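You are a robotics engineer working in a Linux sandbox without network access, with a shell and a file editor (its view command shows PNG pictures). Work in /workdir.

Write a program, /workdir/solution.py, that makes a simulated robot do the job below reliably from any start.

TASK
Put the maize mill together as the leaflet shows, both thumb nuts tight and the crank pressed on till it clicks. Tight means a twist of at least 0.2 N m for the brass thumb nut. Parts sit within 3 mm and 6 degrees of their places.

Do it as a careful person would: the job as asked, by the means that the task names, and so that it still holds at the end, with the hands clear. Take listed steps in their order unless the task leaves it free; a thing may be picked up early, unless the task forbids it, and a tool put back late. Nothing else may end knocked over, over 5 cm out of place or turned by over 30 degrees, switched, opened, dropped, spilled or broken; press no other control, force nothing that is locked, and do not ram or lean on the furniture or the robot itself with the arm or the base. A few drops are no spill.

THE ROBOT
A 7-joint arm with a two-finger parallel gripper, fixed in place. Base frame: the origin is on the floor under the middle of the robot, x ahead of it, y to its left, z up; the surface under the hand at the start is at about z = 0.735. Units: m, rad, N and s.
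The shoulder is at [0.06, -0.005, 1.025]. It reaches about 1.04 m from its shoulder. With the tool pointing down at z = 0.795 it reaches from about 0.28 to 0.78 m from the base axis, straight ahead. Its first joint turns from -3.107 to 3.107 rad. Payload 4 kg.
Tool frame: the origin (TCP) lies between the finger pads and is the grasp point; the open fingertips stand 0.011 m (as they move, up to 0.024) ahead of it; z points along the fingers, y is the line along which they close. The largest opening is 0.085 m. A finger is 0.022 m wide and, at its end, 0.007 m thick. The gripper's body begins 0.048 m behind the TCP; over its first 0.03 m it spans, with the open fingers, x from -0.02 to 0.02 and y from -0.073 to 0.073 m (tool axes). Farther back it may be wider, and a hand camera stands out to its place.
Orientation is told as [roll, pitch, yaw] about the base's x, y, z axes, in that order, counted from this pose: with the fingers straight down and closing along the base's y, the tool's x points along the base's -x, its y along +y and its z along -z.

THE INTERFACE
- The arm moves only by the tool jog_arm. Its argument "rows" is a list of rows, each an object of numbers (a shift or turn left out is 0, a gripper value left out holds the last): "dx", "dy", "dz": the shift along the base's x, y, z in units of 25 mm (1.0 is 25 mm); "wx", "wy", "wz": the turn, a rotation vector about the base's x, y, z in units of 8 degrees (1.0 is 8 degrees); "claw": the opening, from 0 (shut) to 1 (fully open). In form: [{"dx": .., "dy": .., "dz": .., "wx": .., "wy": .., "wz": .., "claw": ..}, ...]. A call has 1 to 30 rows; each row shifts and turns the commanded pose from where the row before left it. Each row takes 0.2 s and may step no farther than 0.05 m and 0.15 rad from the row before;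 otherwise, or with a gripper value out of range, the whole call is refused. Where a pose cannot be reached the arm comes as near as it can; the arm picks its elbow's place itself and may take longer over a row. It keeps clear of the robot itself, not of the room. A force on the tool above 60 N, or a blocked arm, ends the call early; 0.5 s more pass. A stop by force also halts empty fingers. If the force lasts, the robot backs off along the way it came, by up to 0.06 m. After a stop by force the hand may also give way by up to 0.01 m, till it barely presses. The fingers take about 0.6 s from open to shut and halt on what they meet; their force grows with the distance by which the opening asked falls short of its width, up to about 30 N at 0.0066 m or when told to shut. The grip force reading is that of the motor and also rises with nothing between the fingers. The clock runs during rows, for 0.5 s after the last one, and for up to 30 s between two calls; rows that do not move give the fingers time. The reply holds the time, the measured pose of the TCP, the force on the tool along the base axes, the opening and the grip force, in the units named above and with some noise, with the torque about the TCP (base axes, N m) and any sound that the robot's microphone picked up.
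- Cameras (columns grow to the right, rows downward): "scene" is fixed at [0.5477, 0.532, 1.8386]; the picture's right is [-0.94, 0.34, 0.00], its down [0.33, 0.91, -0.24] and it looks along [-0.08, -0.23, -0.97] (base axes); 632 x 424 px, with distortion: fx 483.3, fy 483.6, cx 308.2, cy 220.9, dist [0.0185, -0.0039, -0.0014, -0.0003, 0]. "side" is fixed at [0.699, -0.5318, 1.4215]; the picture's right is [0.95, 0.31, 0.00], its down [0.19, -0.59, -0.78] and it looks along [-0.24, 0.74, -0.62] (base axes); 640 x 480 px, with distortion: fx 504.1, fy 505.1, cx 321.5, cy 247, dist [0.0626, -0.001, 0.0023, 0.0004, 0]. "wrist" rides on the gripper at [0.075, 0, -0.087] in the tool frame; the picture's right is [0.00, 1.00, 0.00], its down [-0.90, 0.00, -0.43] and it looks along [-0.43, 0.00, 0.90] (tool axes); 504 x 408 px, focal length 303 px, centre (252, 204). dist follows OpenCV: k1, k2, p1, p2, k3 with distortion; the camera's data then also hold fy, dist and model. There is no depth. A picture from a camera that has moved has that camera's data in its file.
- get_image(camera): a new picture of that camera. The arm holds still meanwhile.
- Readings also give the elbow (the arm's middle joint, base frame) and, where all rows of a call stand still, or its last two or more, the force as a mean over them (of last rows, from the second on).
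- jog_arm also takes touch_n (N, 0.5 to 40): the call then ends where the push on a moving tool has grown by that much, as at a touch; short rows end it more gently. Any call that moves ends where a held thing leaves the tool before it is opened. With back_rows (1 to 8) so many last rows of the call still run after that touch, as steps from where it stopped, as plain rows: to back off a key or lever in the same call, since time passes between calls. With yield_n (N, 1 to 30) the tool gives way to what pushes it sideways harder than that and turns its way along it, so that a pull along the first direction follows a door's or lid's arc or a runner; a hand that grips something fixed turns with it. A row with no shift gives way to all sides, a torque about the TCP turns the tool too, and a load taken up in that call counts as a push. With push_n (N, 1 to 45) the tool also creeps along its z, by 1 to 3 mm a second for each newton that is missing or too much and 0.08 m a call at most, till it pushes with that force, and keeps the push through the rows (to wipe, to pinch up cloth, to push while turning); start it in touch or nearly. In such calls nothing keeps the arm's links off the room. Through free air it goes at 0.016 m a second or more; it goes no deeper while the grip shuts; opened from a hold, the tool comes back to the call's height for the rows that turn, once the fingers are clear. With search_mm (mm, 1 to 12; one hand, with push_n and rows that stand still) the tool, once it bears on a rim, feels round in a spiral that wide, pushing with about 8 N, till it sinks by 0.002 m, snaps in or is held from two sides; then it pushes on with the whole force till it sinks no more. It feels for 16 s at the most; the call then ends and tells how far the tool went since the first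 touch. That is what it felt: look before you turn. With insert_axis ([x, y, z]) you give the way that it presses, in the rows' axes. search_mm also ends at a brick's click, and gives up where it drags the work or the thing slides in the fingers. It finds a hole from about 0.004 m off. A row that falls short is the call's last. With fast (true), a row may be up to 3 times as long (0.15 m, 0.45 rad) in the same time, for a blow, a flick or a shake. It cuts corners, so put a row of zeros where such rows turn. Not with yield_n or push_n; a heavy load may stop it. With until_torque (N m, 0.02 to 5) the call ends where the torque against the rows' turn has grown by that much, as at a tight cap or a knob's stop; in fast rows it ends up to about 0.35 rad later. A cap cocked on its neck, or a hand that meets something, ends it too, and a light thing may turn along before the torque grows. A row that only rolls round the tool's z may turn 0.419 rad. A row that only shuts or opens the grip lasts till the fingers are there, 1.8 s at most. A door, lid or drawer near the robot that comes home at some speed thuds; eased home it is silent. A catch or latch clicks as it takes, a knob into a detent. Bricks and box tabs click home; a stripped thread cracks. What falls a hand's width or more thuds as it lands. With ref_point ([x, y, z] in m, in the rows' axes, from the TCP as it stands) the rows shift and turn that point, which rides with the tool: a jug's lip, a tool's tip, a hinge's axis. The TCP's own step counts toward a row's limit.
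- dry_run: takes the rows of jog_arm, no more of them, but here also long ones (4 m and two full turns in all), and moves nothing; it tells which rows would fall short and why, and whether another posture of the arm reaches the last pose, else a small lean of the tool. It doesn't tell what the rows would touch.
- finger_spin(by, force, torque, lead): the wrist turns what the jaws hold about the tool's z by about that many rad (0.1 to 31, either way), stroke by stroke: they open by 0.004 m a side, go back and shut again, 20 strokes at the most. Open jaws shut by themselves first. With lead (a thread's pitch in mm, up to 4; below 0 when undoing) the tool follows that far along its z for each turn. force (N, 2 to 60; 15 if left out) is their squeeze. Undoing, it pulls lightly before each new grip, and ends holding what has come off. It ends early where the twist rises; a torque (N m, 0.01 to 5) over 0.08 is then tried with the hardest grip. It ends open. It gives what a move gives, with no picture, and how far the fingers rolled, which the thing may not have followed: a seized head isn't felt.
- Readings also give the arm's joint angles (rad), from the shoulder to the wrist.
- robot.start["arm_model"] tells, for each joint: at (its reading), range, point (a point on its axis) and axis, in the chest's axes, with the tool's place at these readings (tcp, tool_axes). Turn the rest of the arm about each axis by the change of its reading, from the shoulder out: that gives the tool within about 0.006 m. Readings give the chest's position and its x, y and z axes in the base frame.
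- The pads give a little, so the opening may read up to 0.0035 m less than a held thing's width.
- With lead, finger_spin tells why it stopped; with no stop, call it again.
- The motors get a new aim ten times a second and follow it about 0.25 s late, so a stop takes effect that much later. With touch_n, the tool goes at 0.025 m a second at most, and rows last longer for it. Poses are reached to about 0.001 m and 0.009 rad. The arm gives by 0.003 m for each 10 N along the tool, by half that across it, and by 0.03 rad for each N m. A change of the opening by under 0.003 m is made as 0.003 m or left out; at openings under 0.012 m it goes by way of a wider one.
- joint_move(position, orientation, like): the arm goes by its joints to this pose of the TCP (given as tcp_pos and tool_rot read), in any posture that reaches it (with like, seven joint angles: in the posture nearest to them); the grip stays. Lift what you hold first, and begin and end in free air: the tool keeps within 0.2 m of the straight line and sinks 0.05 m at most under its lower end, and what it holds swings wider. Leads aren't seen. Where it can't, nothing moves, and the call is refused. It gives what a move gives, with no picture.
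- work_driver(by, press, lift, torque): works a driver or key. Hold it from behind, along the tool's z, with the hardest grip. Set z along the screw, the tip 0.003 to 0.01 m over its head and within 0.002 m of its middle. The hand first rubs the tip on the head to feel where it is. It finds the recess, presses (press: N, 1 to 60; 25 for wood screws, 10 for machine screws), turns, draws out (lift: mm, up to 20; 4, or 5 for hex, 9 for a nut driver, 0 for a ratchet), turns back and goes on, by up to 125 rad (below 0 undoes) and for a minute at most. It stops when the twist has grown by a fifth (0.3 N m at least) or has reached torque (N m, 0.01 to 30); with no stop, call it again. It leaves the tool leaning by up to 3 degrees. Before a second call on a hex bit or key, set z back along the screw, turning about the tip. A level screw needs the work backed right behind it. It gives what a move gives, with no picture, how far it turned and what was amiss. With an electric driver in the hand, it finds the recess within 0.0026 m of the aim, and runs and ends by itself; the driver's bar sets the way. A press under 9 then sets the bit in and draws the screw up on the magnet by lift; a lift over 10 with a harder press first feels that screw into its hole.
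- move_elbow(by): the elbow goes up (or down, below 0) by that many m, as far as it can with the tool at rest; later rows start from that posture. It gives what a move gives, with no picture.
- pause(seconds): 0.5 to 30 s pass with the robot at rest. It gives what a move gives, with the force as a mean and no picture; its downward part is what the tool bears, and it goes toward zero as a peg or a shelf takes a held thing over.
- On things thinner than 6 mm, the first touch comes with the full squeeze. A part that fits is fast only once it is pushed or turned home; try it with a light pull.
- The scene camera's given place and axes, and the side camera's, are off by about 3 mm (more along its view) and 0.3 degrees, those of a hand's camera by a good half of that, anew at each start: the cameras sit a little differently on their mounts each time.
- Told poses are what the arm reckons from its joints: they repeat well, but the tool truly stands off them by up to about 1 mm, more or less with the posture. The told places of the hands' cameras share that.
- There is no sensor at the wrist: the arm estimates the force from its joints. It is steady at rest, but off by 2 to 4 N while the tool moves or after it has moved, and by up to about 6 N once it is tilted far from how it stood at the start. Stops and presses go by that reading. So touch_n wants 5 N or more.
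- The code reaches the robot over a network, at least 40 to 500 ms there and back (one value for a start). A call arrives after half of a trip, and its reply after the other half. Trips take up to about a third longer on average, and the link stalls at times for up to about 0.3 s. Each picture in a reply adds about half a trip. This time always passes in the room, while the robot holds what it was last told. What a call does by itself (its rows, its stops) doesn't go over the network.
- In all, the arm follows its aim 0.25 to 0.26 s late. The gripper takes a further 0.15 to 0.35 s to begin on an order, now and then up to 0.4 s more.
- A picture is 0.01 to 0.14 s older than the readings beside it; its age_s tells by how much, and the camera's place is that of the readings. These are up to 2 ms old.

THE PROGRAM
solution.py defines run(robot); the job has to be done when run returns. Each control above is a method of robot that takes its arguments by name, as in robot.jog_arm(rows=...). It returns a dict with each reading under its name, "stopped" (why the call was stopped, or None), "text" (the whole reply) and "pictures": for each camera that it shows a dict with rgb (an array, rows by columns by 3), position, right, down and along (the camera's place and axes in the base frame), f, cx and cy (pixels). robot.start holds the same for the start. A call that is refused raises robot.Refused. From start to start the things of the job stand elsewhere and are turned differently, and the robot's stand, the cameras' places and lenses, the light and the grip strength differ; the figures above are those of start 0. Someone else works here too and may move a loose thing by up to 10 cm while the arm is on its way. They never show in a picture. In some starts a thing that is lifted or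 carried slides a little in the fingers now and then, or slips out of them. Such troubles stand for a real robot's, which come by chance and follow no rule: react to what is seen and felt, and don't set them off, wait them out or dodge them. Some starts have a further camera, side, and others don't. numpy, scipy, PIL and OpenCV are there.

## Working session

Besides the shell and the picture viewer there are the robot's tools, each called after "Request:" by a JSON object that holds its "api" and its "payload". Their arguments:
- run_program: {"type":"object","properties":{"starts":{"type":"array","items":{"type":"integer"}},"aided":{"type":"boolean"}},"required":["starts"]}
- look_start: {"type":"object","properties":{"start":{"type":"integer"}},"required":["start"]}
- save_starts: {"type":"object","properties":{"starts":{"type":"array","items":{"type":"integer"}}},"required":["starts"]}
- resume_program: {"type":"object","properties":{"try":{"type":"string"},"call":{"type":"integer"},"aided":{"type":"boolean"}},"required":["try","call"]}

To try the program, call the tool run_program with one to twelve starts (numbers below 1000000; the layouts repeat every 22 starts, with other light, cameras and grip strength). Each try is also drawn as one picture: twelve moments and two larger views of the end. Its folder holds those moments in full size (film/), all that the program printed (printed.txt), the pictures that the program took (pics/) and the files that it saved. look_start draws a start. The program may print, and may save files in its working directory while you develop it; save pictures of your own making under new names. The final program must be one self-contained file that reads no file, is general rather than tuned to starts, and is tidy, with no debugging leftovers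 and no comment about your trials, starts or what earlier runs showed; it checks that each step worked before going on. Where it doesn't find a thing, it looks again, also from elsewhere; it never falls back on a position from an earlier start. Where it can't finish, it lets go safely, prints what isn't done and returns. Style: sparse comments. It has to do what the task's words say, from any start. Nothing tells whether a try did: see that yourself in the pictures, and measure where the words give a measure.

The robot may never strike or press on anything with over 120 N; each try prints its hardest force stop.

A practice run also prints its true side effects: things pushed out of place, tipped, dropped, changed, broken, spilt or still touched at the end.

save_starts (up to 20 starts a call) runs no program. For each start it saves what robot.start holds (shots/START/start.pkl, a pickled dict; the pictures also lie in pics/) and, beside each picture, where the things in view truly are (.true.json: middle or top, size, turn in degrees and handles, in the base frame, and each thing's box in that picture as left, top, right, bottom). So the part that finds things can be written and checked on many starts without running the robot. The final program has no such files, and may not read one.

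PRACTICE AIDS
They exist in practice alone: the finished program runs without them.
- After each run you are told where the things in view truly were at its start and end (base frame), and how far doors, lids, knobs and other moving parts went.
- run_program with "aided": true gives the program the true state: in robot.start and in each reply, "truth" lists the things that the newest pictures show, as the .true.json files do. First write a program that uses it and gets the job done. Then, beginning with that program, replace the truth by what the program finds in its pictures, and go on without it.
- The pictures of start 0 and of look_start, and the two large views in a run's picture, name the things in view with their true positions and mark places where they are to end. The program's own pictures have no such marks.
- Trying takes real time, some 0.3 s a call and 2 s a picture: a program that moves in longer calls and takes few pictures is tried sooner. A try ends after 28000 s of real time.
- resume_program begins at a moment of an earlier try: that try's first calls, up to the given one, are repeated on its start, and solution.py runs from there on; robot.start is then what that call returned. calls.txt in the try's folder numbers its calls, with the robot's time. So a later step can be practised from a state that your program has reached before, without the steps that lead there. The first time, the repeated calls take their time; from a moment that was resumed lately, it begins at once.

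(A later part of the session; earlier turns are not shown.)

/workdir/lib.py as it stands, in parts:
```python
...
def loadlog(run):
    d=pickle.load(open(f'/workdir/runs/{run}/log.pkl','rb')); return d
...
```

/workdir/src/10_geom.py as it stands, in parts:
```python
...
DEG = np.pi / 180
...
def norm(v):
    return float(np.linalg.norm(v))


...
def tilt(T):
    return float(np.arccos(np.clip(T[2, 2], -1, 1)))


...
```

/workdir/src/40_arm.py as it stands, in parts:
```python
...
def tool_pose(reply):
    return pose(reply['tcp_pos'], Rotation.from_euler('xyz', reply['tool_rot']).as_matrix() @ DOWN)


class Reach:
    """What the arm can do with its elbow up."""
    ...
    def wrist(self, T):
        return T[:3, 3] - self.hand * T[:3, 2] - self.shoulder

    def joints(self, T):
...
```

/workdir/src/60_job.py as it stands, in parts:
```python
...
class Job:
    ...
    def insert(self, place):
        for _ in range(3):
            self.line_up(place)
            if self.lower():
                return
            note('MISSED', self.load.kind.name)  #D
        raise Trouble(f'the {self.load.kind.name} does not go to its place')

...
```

```bash
cd /workdir && cat > jh.py <<'E'
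from lib import *
np.set_printoptions(precision=2,suppress=True,linewidth=200)
run,a,b=sys.argv[1],int(sys.argv[2]),int(sys.argv[3]); d=loadlog(run); R=Reach(d['log'][0][2])
for i,(n,k,r) in enumerate(d['log']):
    if a<=i<=b and 'joint angles' in r and (n!='jog_arm' or len(k['rows'])>2):
        T=tool_pose(r); w=R.wrist(T); print(i,n[:3],len(k.get('rows',())),T[:3,3],'lean',round(180-tilt(T)/DEG),'wr %.2f %.2f'%(norm(w[:2]),w[2]),'q',np.array(r['joint angles']),'nom',R.joints(T),'elb %.2f'%r['elbow'][2])
E
python jh.py 014_start116 0 24; python jh.py 014_start127 18 47; python - <<'E'
import sys; sys.path.insert(0,'/workdir')
from lib import *
d=loadlog('014_start116'); print(d['log'][21][2]['text']); R=Reach(d['log'][0][2]); print(R.limit,R.near,R.far,R.upper,R.fore,R.hand)
E
```

```text
0 sta 0 [ 0.46 -0.03  1.08] lean 0 wr 0.40 0.37 q [ 2.14 -0.75  1.38  1.53  0.75  1.73  2.46] nom [-0.09  0.2   0.    1.51 -0.    1.42 -3.05] elb 1.34
2 jog 30 [0.5  0.28 1.02] lean 0 wr 0.51 0.30 q [ 3.06 -0.92  1.64  1.28  0.92  1.69 -0.37] nom [ 0.57  0.5   0.    1.27 -0.    1.36  0.28] elb 1.29
3 jog 11 [0.5  0.28 1.02] lean 0 wr 0.51 0.30 q [ 3.06 -0.92  1.65  1.28  0.92  1.69 -0.37] nom [ 0.57  0.5   0.    1.27 -0.    1.36  0.27] elb 1.29
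5 jog 9 [0.51 0.2  1.  ] lean 0 wr 0.49 0.28 q [ 2.86 -0.81  1.78  1.42  0.79  1.52 -1.03] nom [ 0.42  0.46  0.    1.42  0.    1.27 -0.42] elb 1.32
7 jog 9 [0.51 0.02 1.  ] lean 0 wr 0.44 0.28 q [ 2.37 -0.8   1.64  1.58  0.8   1.5  -0.75] nom [ 0.04  0.36  0.    1.57 -0.    1.2  -0.03] elb 1.32
9 jog 9 [ 0.51 -0.16  1.  ] lean 0 wr 0.47 0.28 q [ 2.05 -0.89  1.6   1.49  0.89  1.6  -0.39] nom [-0.35  0.43  0.    1.47 -0.    1.25  0.35] elb 1.29
11 jog 9 [ 0.51 -0.34  1.  ] lean 0 wr 0.56 0.28 q [ 1.94 -1.01  1.66  1.13  1.02  1.73  0.06] nom [-0.66  0.64  0.    1.11 -0.    1.4   0.66] elb 1.25
13 jog 7 [ 0.58 -0.34  1.  ] lean 25 wr 0.52 0.25 q [ 1.77 -1.08  1.51  1.38  1.12  1.28 -0.06] nom [-0.72  0.55  0.    1.36 -0.35  0.92  0.89] elb 1.23
15 jog 9 [ 0.58 -0.16  1.  ] lean 25 wr 0.42 0.25 q [ 1.89 -0.91  1.51  1.72  1.12  1.14 -0.53] nom [-0.4   0.34  0.    1.71 -0.26  0.71  0.56] elb 1.29
17 jog 9 [0.58 0.02 1.  ] lean 25 wr 0.39 0.25 q [ 2.26 -0.75  1.6   1.81  1.13  1.1  -0.95] nom [ 0.05  0.27  0.    1.8   0.04  0.63 -0.07] elb 1.34
19 jog 9 [0.58 0.2  1.  ] lean 25 wr 0.44 0.25 q [ 2.81 -0.73  1.8   1.66  1.15  1.19 -1.25] nom [ 0.47  0.37  0.    1.65  0.29  0.75 -0.65] elb 1.34
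21 jog 9 [0.58 0.3  1.  ] lean 25 wr 0.49 0.25 q [ 3.06 -0.94  1.66  1.48  1.35  1.46 -1.38] nom [ 0.64  0.48  0.    1.48  0.33  0.85 -0.8 ] elb 1.28
24 jog 14 [0.6  0.25 0.97] lean 23 wr 0.51 0.23 q [ 3.06 -1.04  1.63  1.42  1.43  1.63 -1.31] nom [ 0.59  0.56  0.    1.42  0.39  0.95 -0.78] elb 1.25
18 jog 9 [0.64 0.26 1.  ] lean 25 wr 0.52 0.25 q [ 3.02 -0.89  1.83  1.36  1.26  1.33 -1.19] nom [ 0.53  0.55  0.    1.36  0.29  0.87 -0.67] elb 1.29
20 jog 9 [0.64 0.28 1.  ] lean 25 wr 0.53 0.25 q [ 3.06 -1.07  1.55  1.32  1.51  1.57 -1.25] nom [ 0.55  0.57  0.    1.32  0.29  0.89 -0.69] elb 1.23
23 jog 16 [0.7  0.   0.92] lean 32 wr 0.66 0.15 q [ 3.04 -1.23  1.9   0.81  1.57  1.91 -0.57] nom [ 0.25  1.    0.    0.82  0.55  1.5  -0.34] elb 1.17
25 jog 6 [ 0.7  -0.07  0.89] lean 32 wr 0.64 0.13 q [ 2.87 -1.25  1.9   0.95  1.59  1.83 -0.57] nom [ 0.14  0.97  0.    0.95  0.58  1.34 -0.31] elb 1.17
27 jog 5 [ 0.7  -0.06  0.84] lean 32 wr 0.65 0.08 q [ 2.9  -1.31  1.92  0.97  1.61  1.79 -0.64] nom [ 0.16  1.04  0.    0.97  0.58  1.29 -0.38] elb 1.14
32 jog 8 [ 0.7  -0.07  0.81] lean 32 wr 0.64 0.04 q [ 2.86 -1.36  1.94  1.    1.63  1.74 -0.66] nom [ 0.14  1.08  0.    1.    0.6   1.21 -0.4 ] elb 1.12
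35 jog 5 [ 0.7  -0.07  0.83] lean 32 wr 0.64 0.06 q [ 2.87 -1.33  1.93  0.99  1.62  1.76 -0.64] nom [ 0.14  1.05  0.    1.    0.59  1.24 -0.38] elb 1.13
37 jog 18 [ 0.62 -0.06  0.87] lean 36 wr 0.45 0.10 q [ 2.01 -1.49  1.38  1.82  1.45  1.11 -1.59] nom [-0.4   0.63  0.    1.8  -1.02  0.66  0.34] elb 1.07
43 jog 13 [ 0.62 -0.06  0.84] lean 37 wr 0.45 0.07 q [ 2.   -1.54  1.42  1.84  1.52  1.07 -1.59] nom [-0.4   0.7   0.    1.83 -1.14  0.62  0.48] elb 1.04
45 jog 4 [ 0.61 -0.07  0.87] lean 36 wr 0.44 0.09 q [ 1.97 -1.5   1.38  1.85  1.45  1.1  -1.58] nom [-0.43  0.64  0.    1.84 -1.06  0.66  0.42] elb 1.06
47 jog 26 [0.72 0.22 0.89] lean 25 wr 0.59 0.15 q [ 3.06 -1.28  1.62  1.2   1.71  1.58 -1.43] nom [ 0.45  0.82  0.    1.2   0.41  0.85 -1.01] elb 1.15
clock: 36.8
tcp_pos: [0.5836, 0.2957, 0.9984]
tool_rot: [0.0, 0.431, -3.124]
force: [-0.9, 0.7, 0.2]
ft_torque: [0.03, -0.13, -0.01]
finger_gap: 0.0852
grasp_force: 0.0
joint angles: [3.06, -0.935, 1.656, 1.484, 1.354, 1.464, -1.377]
elbow: [0.3949, -0.0151, 1.2802]
out of reach, approached as far as the arm can: row 5 (row 5: joint 1 at its end (1 is at the shoulder); short by 0.019 m and 0.0 rad)
joints allow a turn about the tool's z of: [1.571, -4.363]
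chest position: [0.0002, 0.0001, 1.0249]
chest axes: [[1.0, 0.0, 0.0], [0.0, 1.0, 0.0], [0.0, 0.0, 1.0]]
[3.0543 2.1991 3.0543 2.5307 3.0543 2.042  3.0543] 0.2495323512102261 0.7271531961780711 0.4208439886732546 0.3143910707000795 0.3095000807754468
```

```bash
cd /workdir && python jh.py 014_start115 20 66; python jh.py 014_start118 44 72;  python jh.py 014_start121 676 690
```

```text
21 jog 9 [0.59 0.33 1.  ] lean 25 wr 0.53 0.25 q [ 1.06  0.62  0.65  1.35 -0.15  0.91 -0.52] nom [ 0.71  0.57  0.    1.33  0.35  0.94 -0.89] elb 1.37
24 jog 30 [ 0.38 -0.3   0.85] lean 35 wr 0.44 0.08 q [-0.92  0.67  0.37  1.86 -0.93  1.12  2.26] nom [-1.17  0.65  0.    1.86 -0.75  0.96  2.11] elb 1.35
25 jog 7 [ 0.33 -0.43  0.82] lean 45 wr 0.54 0.01 q [-1.26  0.95  0.31  1.49 -0.98  1.36  2.54] nom [-1.43  0.93  0.    1.5  -0.79  1.2   2.42] elb 1.27
27 jog 6 [ 0.37 -0.51  0.82] lean 45 wr 0.63 0.02 q [-1.24  1.1   0.31  1.09 -1.    1.48  2.31] nom [-1.38  1.08  0.    1.11 -0.76  1.34  2.22] elb 1.21
29 jog 5 [ 0.37 -0.46  0.8 ] lean 45 wr 0.58 -0.01 q [-1.21  1.05  0.28  1.34 -1.02  1.34  2.45] nom [-1.36  1.03  0.    1.35 -0.82  1.19  2.35] elb 1.23
34 jog 8 [ 0.39 -0.45  0.77] lean 45 wr 0.57 -0.04 q [-1.18  1.08  0.28  1.36 -1.06  1.29  2.48] nom [-1.33  1.06  0.    1.38 -0.85  1.14  2.38] elb 1.22
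36 jog 5 [ 0.39 -0.45  0.79] lean 45 wr 0.57 -0.02 q [-1.18  1.04  0.28  1.37 -1.04  1.31  2.46] nom [-1.33  1.03  0.    1.38 -0.84  1.16  2.36] elb 1.23
40 jog 4 [ 0.39 -0.45  0.79] lean 45 wr 0.57 -0.02 q [-1.18  1.04  0.28  1.37 -1.04  1.31  2.45] nom [-1.33  1.03  0.    1.38 -0.84  1.16  2.36] elb 1.23
41 jog 30 [ 0.45 -0.32  0.8 ] lean 45 wr 0.42 -0.00 q [-0.83  0.85  0.45  1.95 -1.49  1.1   0.39] nom [-1.14  0.81  0.    1.96 -1.34  0.79  0.35] elb 1.30
42 jog 12 [ 0.47 -0.27  0.8 ] lean 47 wr 0.37 -0.01 q [-0.77  0.82  0.38  2.12 -1.7   1.04 -0.36] nom [-1.04  0.79  0.    2.13 -1.66  0.77 -0.31] elb 1.31
47 jog 12 [ 0.47 -0.28  0.77] lean 47 wr 0.37 -0.04 q [-0.79  0.9   0.37  2.12 -1.76  1.06 -0.27] nom [-1.05  0.87  0.    2.12 -1.73  0.79 -0.2 ] elb 1.28
49 jog 4 [ 0.45 -0.28  0.79] lean 47 wr 0.36 -0.02 q [-0.82  0.85  0.4   2.14 -1.68  1.07 -0.29] nom [-1.11  0.81  0.    2.15 -1.64  0.79 -0.24] elb 1.30
51 jog 30 [0.42 0.05 0.81] lean 28 wr 0.24 0.06 q [ 1.02  0.63  0.88  2.53 -2.48  0.29  2.71] nom [ 0.41  0.49  0.    2.51 -0.96 -0.4   1.15] elb 1.36
52 jog 18 [0.38 0.2  0.82] lean 42 wr 0.33 0.02 q [ 0.43  1.03 -1.07  2.24 -1.61 -1.59  3.06] nom [1.15 0.66 0.   2.26 1.31 0.77 0.07] elb 1.25
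53 jog 3 [0.38 0.2  0.82] lean 42 wr 0.33 0.02 q [ 0.43  1.03 -1.07  2.24 -1.61 -1.59  3.06] nom [1.15 0.67 0.   2.26 1.31 0.77 0.07] elb 1.25
56 jog 30 [0.52 0.33 1.  ] lean 0 wr 0.56 0.28 q [ 0.14  0.96 -1.31  1.08 -2.23 -1.66  1.95] nom [ 0.63  0.65  0.    1.1  -0.    1.4  -0.66] elb 1.27
58 jog 10 [0.51 0.15 1.  ] lean 0 wr 0.47 0.28 q [-0.36  0.88 -1.48  1.44 -2.26 -1.58  2.08] nom [ 0.33  0.43  0.    1.47 -0.    1.24 -0.35] elb 1.30
60 jog 10 [ 0.51 -0.03  1.  ] lean 0 wr 0.45 0.28 q [-0.81  0.92 -1.6   1.53 -2.23 -1.61  2.38] nom [-0.06  0.37  0.    1.57 -0.    1.2   0.04] elb 1.29
62 jog 10 [ 0.5  -0.21  1.  ] lean 0 wr 0.49 0.28 q [-1.09  1.01 -1.62  1.38 -2.12 -1.72  2.77] nom [-0.44  0.46  0.    1.42 -0.    1.26  0.41] elb 1.25
64 jog 10 [ 0.5  -0.35  1.  ] lean 0 wr 0.56 0.28 q [-1.11  1.27 -1.97  1.07 -1.66 -2.05  3.06] nom [-0.67  0.63  0.    1.12  0.    1.38  0.64] elb 1.16
66 jog 5 [ 0.5  -0.35  1.  ] lean 0 wr 0.56 0.29 q [-1.11  1.25 -1.96  1.06 -1.67 -2.06  3.06] nom [-0.67  0.63  0.    1.11  0.    1.4   0.63] elb 1.16
48 jog 12 [0.51 0.19 0.77] lean 45 wr 0.38 -0.03 q [-0.63  1.14 -0.89  2.08 -0.21 -0.01 -1.5 ] nom [-0.03  0.86  0.    2.09 -1.7   0.75 -0.26] elb 1.21
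50 jog 4 [0.5  0.17 0.79] lean 45 wr 0.37 -0.01 q [-0.7   1.08 -0.91  2.1  -0.22  0.05 -1.49] nom [-0.08  0.8   0.    2.12 -1.61  0.76 -0.31] elb 1.23
53 jog 30 [0.24 0.39 0.86] lean 39 wr 0.24 0.07 q [ 0.74  0.48 -0.45  2.51 -0.21 -0.5  -0.65] nom [ 1.09  0.43  0.    2.51  0.19 -0.48 -1.09] elb 1.40
54 jog 15 [0.1  0.5  0.83] lean 45 wr 0.30 0.02 q [ 1.62  0.66 -0.09  2.37 -0.58 -0.71  0.15] nom [ 1.68  0.66  0.    2.35 -0.54 -0.67  0.09] elb 1.36
56 jog 6 [0.18 0.47 0.83] lean 45 wr 0.27 0.02 q [ 1.3   0.65 -0.11  2.46 -0.23 -0.76  0.09] nom [ 1.38  0.65  0.    2.44 -0.17 -0.73  0.01] elb 1.36
58 jog 5 [0.15 0.51 0.82] lean 45 wr 0.31 0.01 q [ 1.45  0.7  -0.09  2.34 -0.4  -0.7   0.13] nom [ 1.52  0.7   0.    2.32 -0.35 -0.67  0.05] elb 1.35
64 jog 8 [0.16 0.53 0.78] lean 45 wr 0.33 -0.03 q [ 1.45  0.83 -0.07  2.27 -0.35 -0.77  0.09] nom [ 1.5   0.83  0.    2.26 -0.31 -0.73  0.02] elb 1.31
66 jog 5 [0.16 0.53 0.8 ] lean 45 wr 0.33 -0.01 q [ 1.45  0.77 -0.07  2.28 -0.36 -0.71  0.1 ] nom [ 1.5   0.77  0.    2.26 -0.32 -0.68  0.04] elb 1.33
69 jog 30 [0.14 0.52 0.81] lean 43 wr 0.39 0.01 q [ 1.98  0.75  0.29  2.07 -1.46 -0.46  3.06] nom [ 1.76  0.74  0.    2.05  1.69  0.64 -0.02] elb 1.33
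70 jog 3 [0.14 0.52 0.81] lean 43 wr 0.39 0.02 q [ 1.98  0.75  0.29  2.07 -1.47 -0.46  3.06] nom [ 1.76  0.74  0.    2.05  1.69  0.64 -0.03] elb 1.33
72 jog 30 [0.15 0.52 0.82] lean 42 wr 0.50 0.03 q [ 1.93  0.84  0.18  1.68 -2.3  -0.86  1.68] nom [ 1.81  0.85  0.    1.65  0.97  0.96 -1.54] elb 1.30
676 jog 8 [0.18 0.59 1.  ] lean 10 wr 0.65 0.28 q [ 1.14  1.   -0.82  0.58  0.54  1.83  2.37] nom [ 1.34  0.91  0.    0.59 -0.1   1.79  2.6 ] elb 1.26
678 jog 10 [0.31 0.46 1.  ] lean 10 wr 0.58 0.28 q [ 0.69  0.84 -0.91  1.02  0.52  1.68  2.52] nom [ 1.06  0.68  0.    1.04 -0.05  1.59  2.89] elb 1.31
680 jog 30 [0.37 0.4  1.  ] lean 9 wr 0.56 0.28 q [ 0.81  0.65 -0.19  1.12  0.09  1.55 -0.06] nom [ 0.92  0.63  0.    1.13 -0.02  1.54  0.  ] elb 1.36
681 jog 30 [0.44 0.34 1.  ] lean 10 wr 0.56 0.28 q [ 1.02  0.67  0.57  1.13 -0.29  1.59 -2.74] nom [ 0.75  0.64  0.    1.13  0.01  1.55 -2.98] elb 1.35
684 jog 10 [0.57 0.21 1.  ] lean 10 wr 0.60 0.28 q [ 0.67  0.79  0.59  0.92 -0.32  1.67 -2.54] nom [ 0.44  0.74  0.    0.92  0.06  1.64 -2.78] elb 1.32
686 jog 10 [0.69 0.09 1.  ] lean 10 wr 0.68 0.28 q [ 0.22  1.14  0.54  0.09 -0.41  2.06 -2.46] nom [ 0.2   1.05  0.    0.3   0.1   1.93 -2.51] elb 1.20
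687 jog 3 [0.69 0.09 1.  ] lean 10 wr 0.67 0.28 q [ 0.25  1.09  0.55  0.23 -0.39  1.99 -2.42] nom [ 0.2   1.05  0.    0.3   0.1   1.94 -2.51] elb 1.22
689 jog 30 [0.2  0.63 1.  ] lean 1 wr 0.65 0.28 q [ 1.34  0.93 -0.08  0.55  0.07  1.68 -0.83] nom [ 1.37  0.93  0.    0.54  0.01  1.68 -0.82] elb 1.28
690 jog 4 [0.14 0.66 1.  ] lean 0 wr 0.67 0.28 q [ 1.43  1.02 -0.1   0.36  0.09  1.76 -0.66] nom [ 1.45  1.02  0.    0.34  0.    1.77 -0.65] elb 1.25
```

```bash
cd /workdir; ls; wc -l src/*; cat src/40_arm*
```

```text
build.sh
dev.py
exp1.py
exp2.py
geo.py
jh.py
lib.py
mkworld.py
mont.py
nt.sh
o1.txt
o2.txt
pics
q.sh
runs
shots
show.py
slips.py
solution.py
src
src_bak1
src_bak2
src_bak3
st.py
start0
stress
summ.py
t1.py
t_all.py
t_board.py
t_ends.py
t_find.py
t_fing.py
t_foot.py
t_foot2.py
t_geo.py
t_geo2.py
t_hand.py
t_hold.py
t_lost.py
t_null.py
t_nut.py
t_plan.py
t_tc.py
t_top.py
t_way.py
t_why.py
truth.py
tune.py
v
worlds
  248 src/10_geom.py
   38 src/20_parts.py
  154 src/25_kinds.py
  161 src/30_view.py
  281 src/35_find.py
  152 src/40_arm.py
  255 src/50_plan.py
  511 src/60_job.py
 1800 total


# ---------------------------------------------------------------- the arm

def tool_pose(reply):
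    return pose(reply['tcp_pos'], Rotation.from_euler('xyz', reply['tool_rot']).as_matrix() @ DOWN)


class Reach:
    """What the arm can do with its elbow up."""

    def __init__(self, start):
        model = start['arm_model']
        chest = pose(start['chest position'], np.array(start['chest axes']).T)
        self.shoulder, elbow, wrist = put(chest, model['point'])[[1, 3, 5]]
        self.upper, self.fore = norm(elbow - self.shoulder), norm(wrist - elbow)
        self.hand = norm(put(chest, model['tcp']) - wrist)
        self.limit = np.array(model['range'])[:, 1]
        self.near, self.far = (norm(self.upper * X + self.fore * level(a)) for a in (self.limit[3] - 0.02, 0.3))

    def wrist(self, T):
        return T[:3, 3] - self.hand * T[:3, 2] - self.shoulder

    def joints(self, T):
        w = self.wrist(T)
        d = np.clip(norm(w), self.near, self.far)
        bend = np.arccos((d * d - self.upper ** 2 - self.fore ** 2) / (2 * self.upper * self.fore))
        lift = np.arccos(w[2] / norm(w)) - np.arcsin(self.fore * np.sin(bend) / d)
        M = (turn(Z * heading(w)) @ turn(Y * (lift + bend))).T @ T[:3, :3] @ turn(Z * np.pi)
        q5, q6, q7 = -heading(M[:, 2]), np.arccos(np.clip(M[2, 2], -1, 1)), -np.arctan2(M[2, 1], -M[2, 0])
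        if abs(q5) > 2.0:
            q5, q6, q7 = wrap(q5 + np.pi), -q6, wrap(q7 + np.pi)
        return np.array([heading(w), lift, 0, bend, q5, q6, q7])

    def strain(self, T):
        """A cost that rises towards the limits, and is infinite beyond them."""
        d, q = norm(self.wrist(T)), self.joints(T)
        spare = np.array([(d - self.near) / 0.03, (self.far - d) / 0.02, (self.limit[5] - 0.08 - abs(q[5])) / 0.15,
                          (self.limit[6] - 0.2 - abs(q[6])) / 0.35])
        if spare.min() < 0:
            return np.inf
        return 2 * np.exp(-spare).sum() + np.exp(-max(q[5], 0) / 0.3) + 0.5 * (q[4] / 1.5) ** 2

    def drawn_in(self, T):
        """The pose, moved to or from the shoulder's axis as far as the arm's length asks."""
        w = self.wrist(T)
        least, most = (np.sqrt(max(d * d - w[2] ** 2, 0.15 ** 2)) for d in (self.near + MM, self.far - MM))
        r = norm(w[:2])
        return shifted(T, level(heading(w)) * (np.clip(r, least, most) - r))

    def facing(self, point):
        """An easy pose of the tool at a point."""
        return pose(point, turn(Z * heading(point - self.shoulder)) @ turn(-25 * DEG * Y) @ turn(np.pi * Z) @ DOWN)

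    def attitude(self, T, q7):
        """The tool's lean and twist, as seen from the shoulder and unwound like the last joint."""
        R = turn(-Z * heading(T[:3, 3] - self.shoulder)) @ T[:3, :3]
        lean = swing(-Z, R[:, 2])
        twist = heading((lean.T @ R @ DOWN)[:, 0])
        return np.r_[turn_of(lean)[:2], q7 - np.pi + wrap(twist - q7 + np.pi)]

    def between(self, A, q7, B):
        """Poses from A to B that keep the last joint off its stop."""
        a, b = self.attitude(A, q7), self.attitude(B, self.joints(B)[6])
        n = int(max(norm(B[:3, 3] - A[:3, 3]) / 0.025, norm(b - a) / 0.2)) + 1
        path = []
        for t in np.linspace(0, 1, n + 1):
            p, c = A[:3, 3] + t * (B[:3, 3] - A[:3, 3]), a + t * (b - a)
            path.append(pose(p, turn(Z * heading(p - self.shoulder)) @ turn(c * [1, 1, 0]) @ turn(Z * c[2]) @ DOWN))
        return path


class Arm:
    """The robot's controls. Rows count from the commanded pose, which is kept in aim."""

    def __init__(self, robot):
        self.robot, self.reach, self.mount = robot, Reach(robot.start), MOUNT
        self.offset = np.zeros(3)  # between the readings and the places told with the pictures
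        self.clicked = False
        self.read(robot.start)
        self.aim = self.at

    def read(self, reply):
        self.reply, self.at = reply, shifted(tool_pose(reply), self.offset)
        self.gap, self.q = reply['finger_gap'], np.array(reply['joint angles'])
        self.force = np.array(reply.get('mean force', reply['force']))
        self.listen(reply)

    def listen(self, reply):
        self.clicked |= bool(re.search(r'heard:.*(snap|click)', reply['text']))

    def call(self, control, **arguments):
        """A control that moves the arm by itself."""
        self.read(getattr(self.robot, control)(**arguments))
        self.aim = self.at
        note(control, {k: v for k, v in arguments.items() if k != 'rows'}, self.force, self.gap / MM, [l for l in self.reply['text'].split('\n') if not l.startswith(('clock', 'tcp', 'tool_r', 'force', 'mean f', 'finger_g', 'joint', 'elbow', 'chest'))])  #D
        return self.reply['stopped'] or ''

    def jog(self, path, step=0.04, rest=0, **how):
        """Runs through the poses; tells whether it got to the end."""
        rows, ends, a = [], [], self.aim
        for b in path:
            shift, spin = b[:3, 3] - a[:3, 3], turn_of(b[:3, :3] @ a[:3, :3].T)
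            n = int(max(norm(shift) / step, norm(spin) / 0.14) * 0.999) + 1
            row = np.r_[shift / 0.025, spin / (8 * DEG)] / n
            rows += [dict(zip(('dx', 'dy', 'dz', 'wx', 'wy', 'wz'), row.round(6).tolist()))] * n
            ends += [pose(a[:3, 3] + shift * t, turn(spin * t) @ a[:3, :3]) for t in np.arange(1, n + 1) / n]
            a = b
        rows, ends = rows + [{}] * rest, ends + [a] * rest
        for i in range(0, len(rows), 30):
            self.read(self.robot.jog_arm(rows=rows[i:i + 30], **how))
            self.aim = ends[i:i + 30][-1]
            if self.reply['stopped'] or 'out of reach' in self.reply['text']:
                note('  halted', (self.reply['stopped'] or 'reach')[:50], self.force, self.q, (self.at - self.aim)[:3, 3] / MM)  #D
                self.aim = self.at
                return False
        if 'push_n' in how or 'yield_n' in how:
            self.aim = self.at
        return True

    def settle(self, T, point=0 * X, within=0.5 * MM):
        """In free air: brings the measured pose to T, above all a point given in the tool's frame."""
        for k in range(4):
            spin = turn_of(T[:3, :3] @ self.at[:3, :3].T)
            off = put(T, point) - put(self.at, point)
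            askew = k < 2 and norm(spin) > 0.007
            if not askew and norm(off * [1, 1, 0.5]) < within:
                break
            goal = shifted(self.aim, off if norm(off) > MM else 0.7 * off)
            if not self.jog([turned(goal, turn(spin), put(goal, point)) if askew else goal], 0.01):
                raise Trouble('the arm was stopped while lining up')
        note('  settled', k, off / MM, spin * 1000)  #D

    def open(self, gap):
        self.read(self.robot.jog_arm(rows=[{'claw': float(np.clip(gap / FULL_GAP, 0, 1))}]))

    def look(self):
        reply = self.robot.get_image(camera='wrist')
        self.listen(reply)
        view = View(reply['pictures']['wrist'], self.gap)
        view.id = len(LOG) - 1  #D
        self.at = view.camera @ inv(MOUNT)
        self.offset += 0.6 * (self.at[:3, 3] - self.reply['tcp_pos'] - self.offset)
        return view.from_camera(self.at @ self.mount, self.at)

    def calibrate(self, views):
        """Finds how the camera sits on the hand, from the open fingers in these views."""
        found = fit(PadOutline(), np.eye(4), [v.from_camera(MOUNT, None) for v in views], [2, 2, 2, 0.15, 0.15, 0.15],
                    reaches=(6, 4, 3, 2, 1.3, 1))
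        note('mount', found.score, found.T[:3, 3] / MM, turn_of(found.T[:3, :3]) / DEG)  #D
        self.mount = inv(found.T) @ MOUNT
        return [v.from_camera(v.tool @ self.mount, v.tool) for v in views]
```

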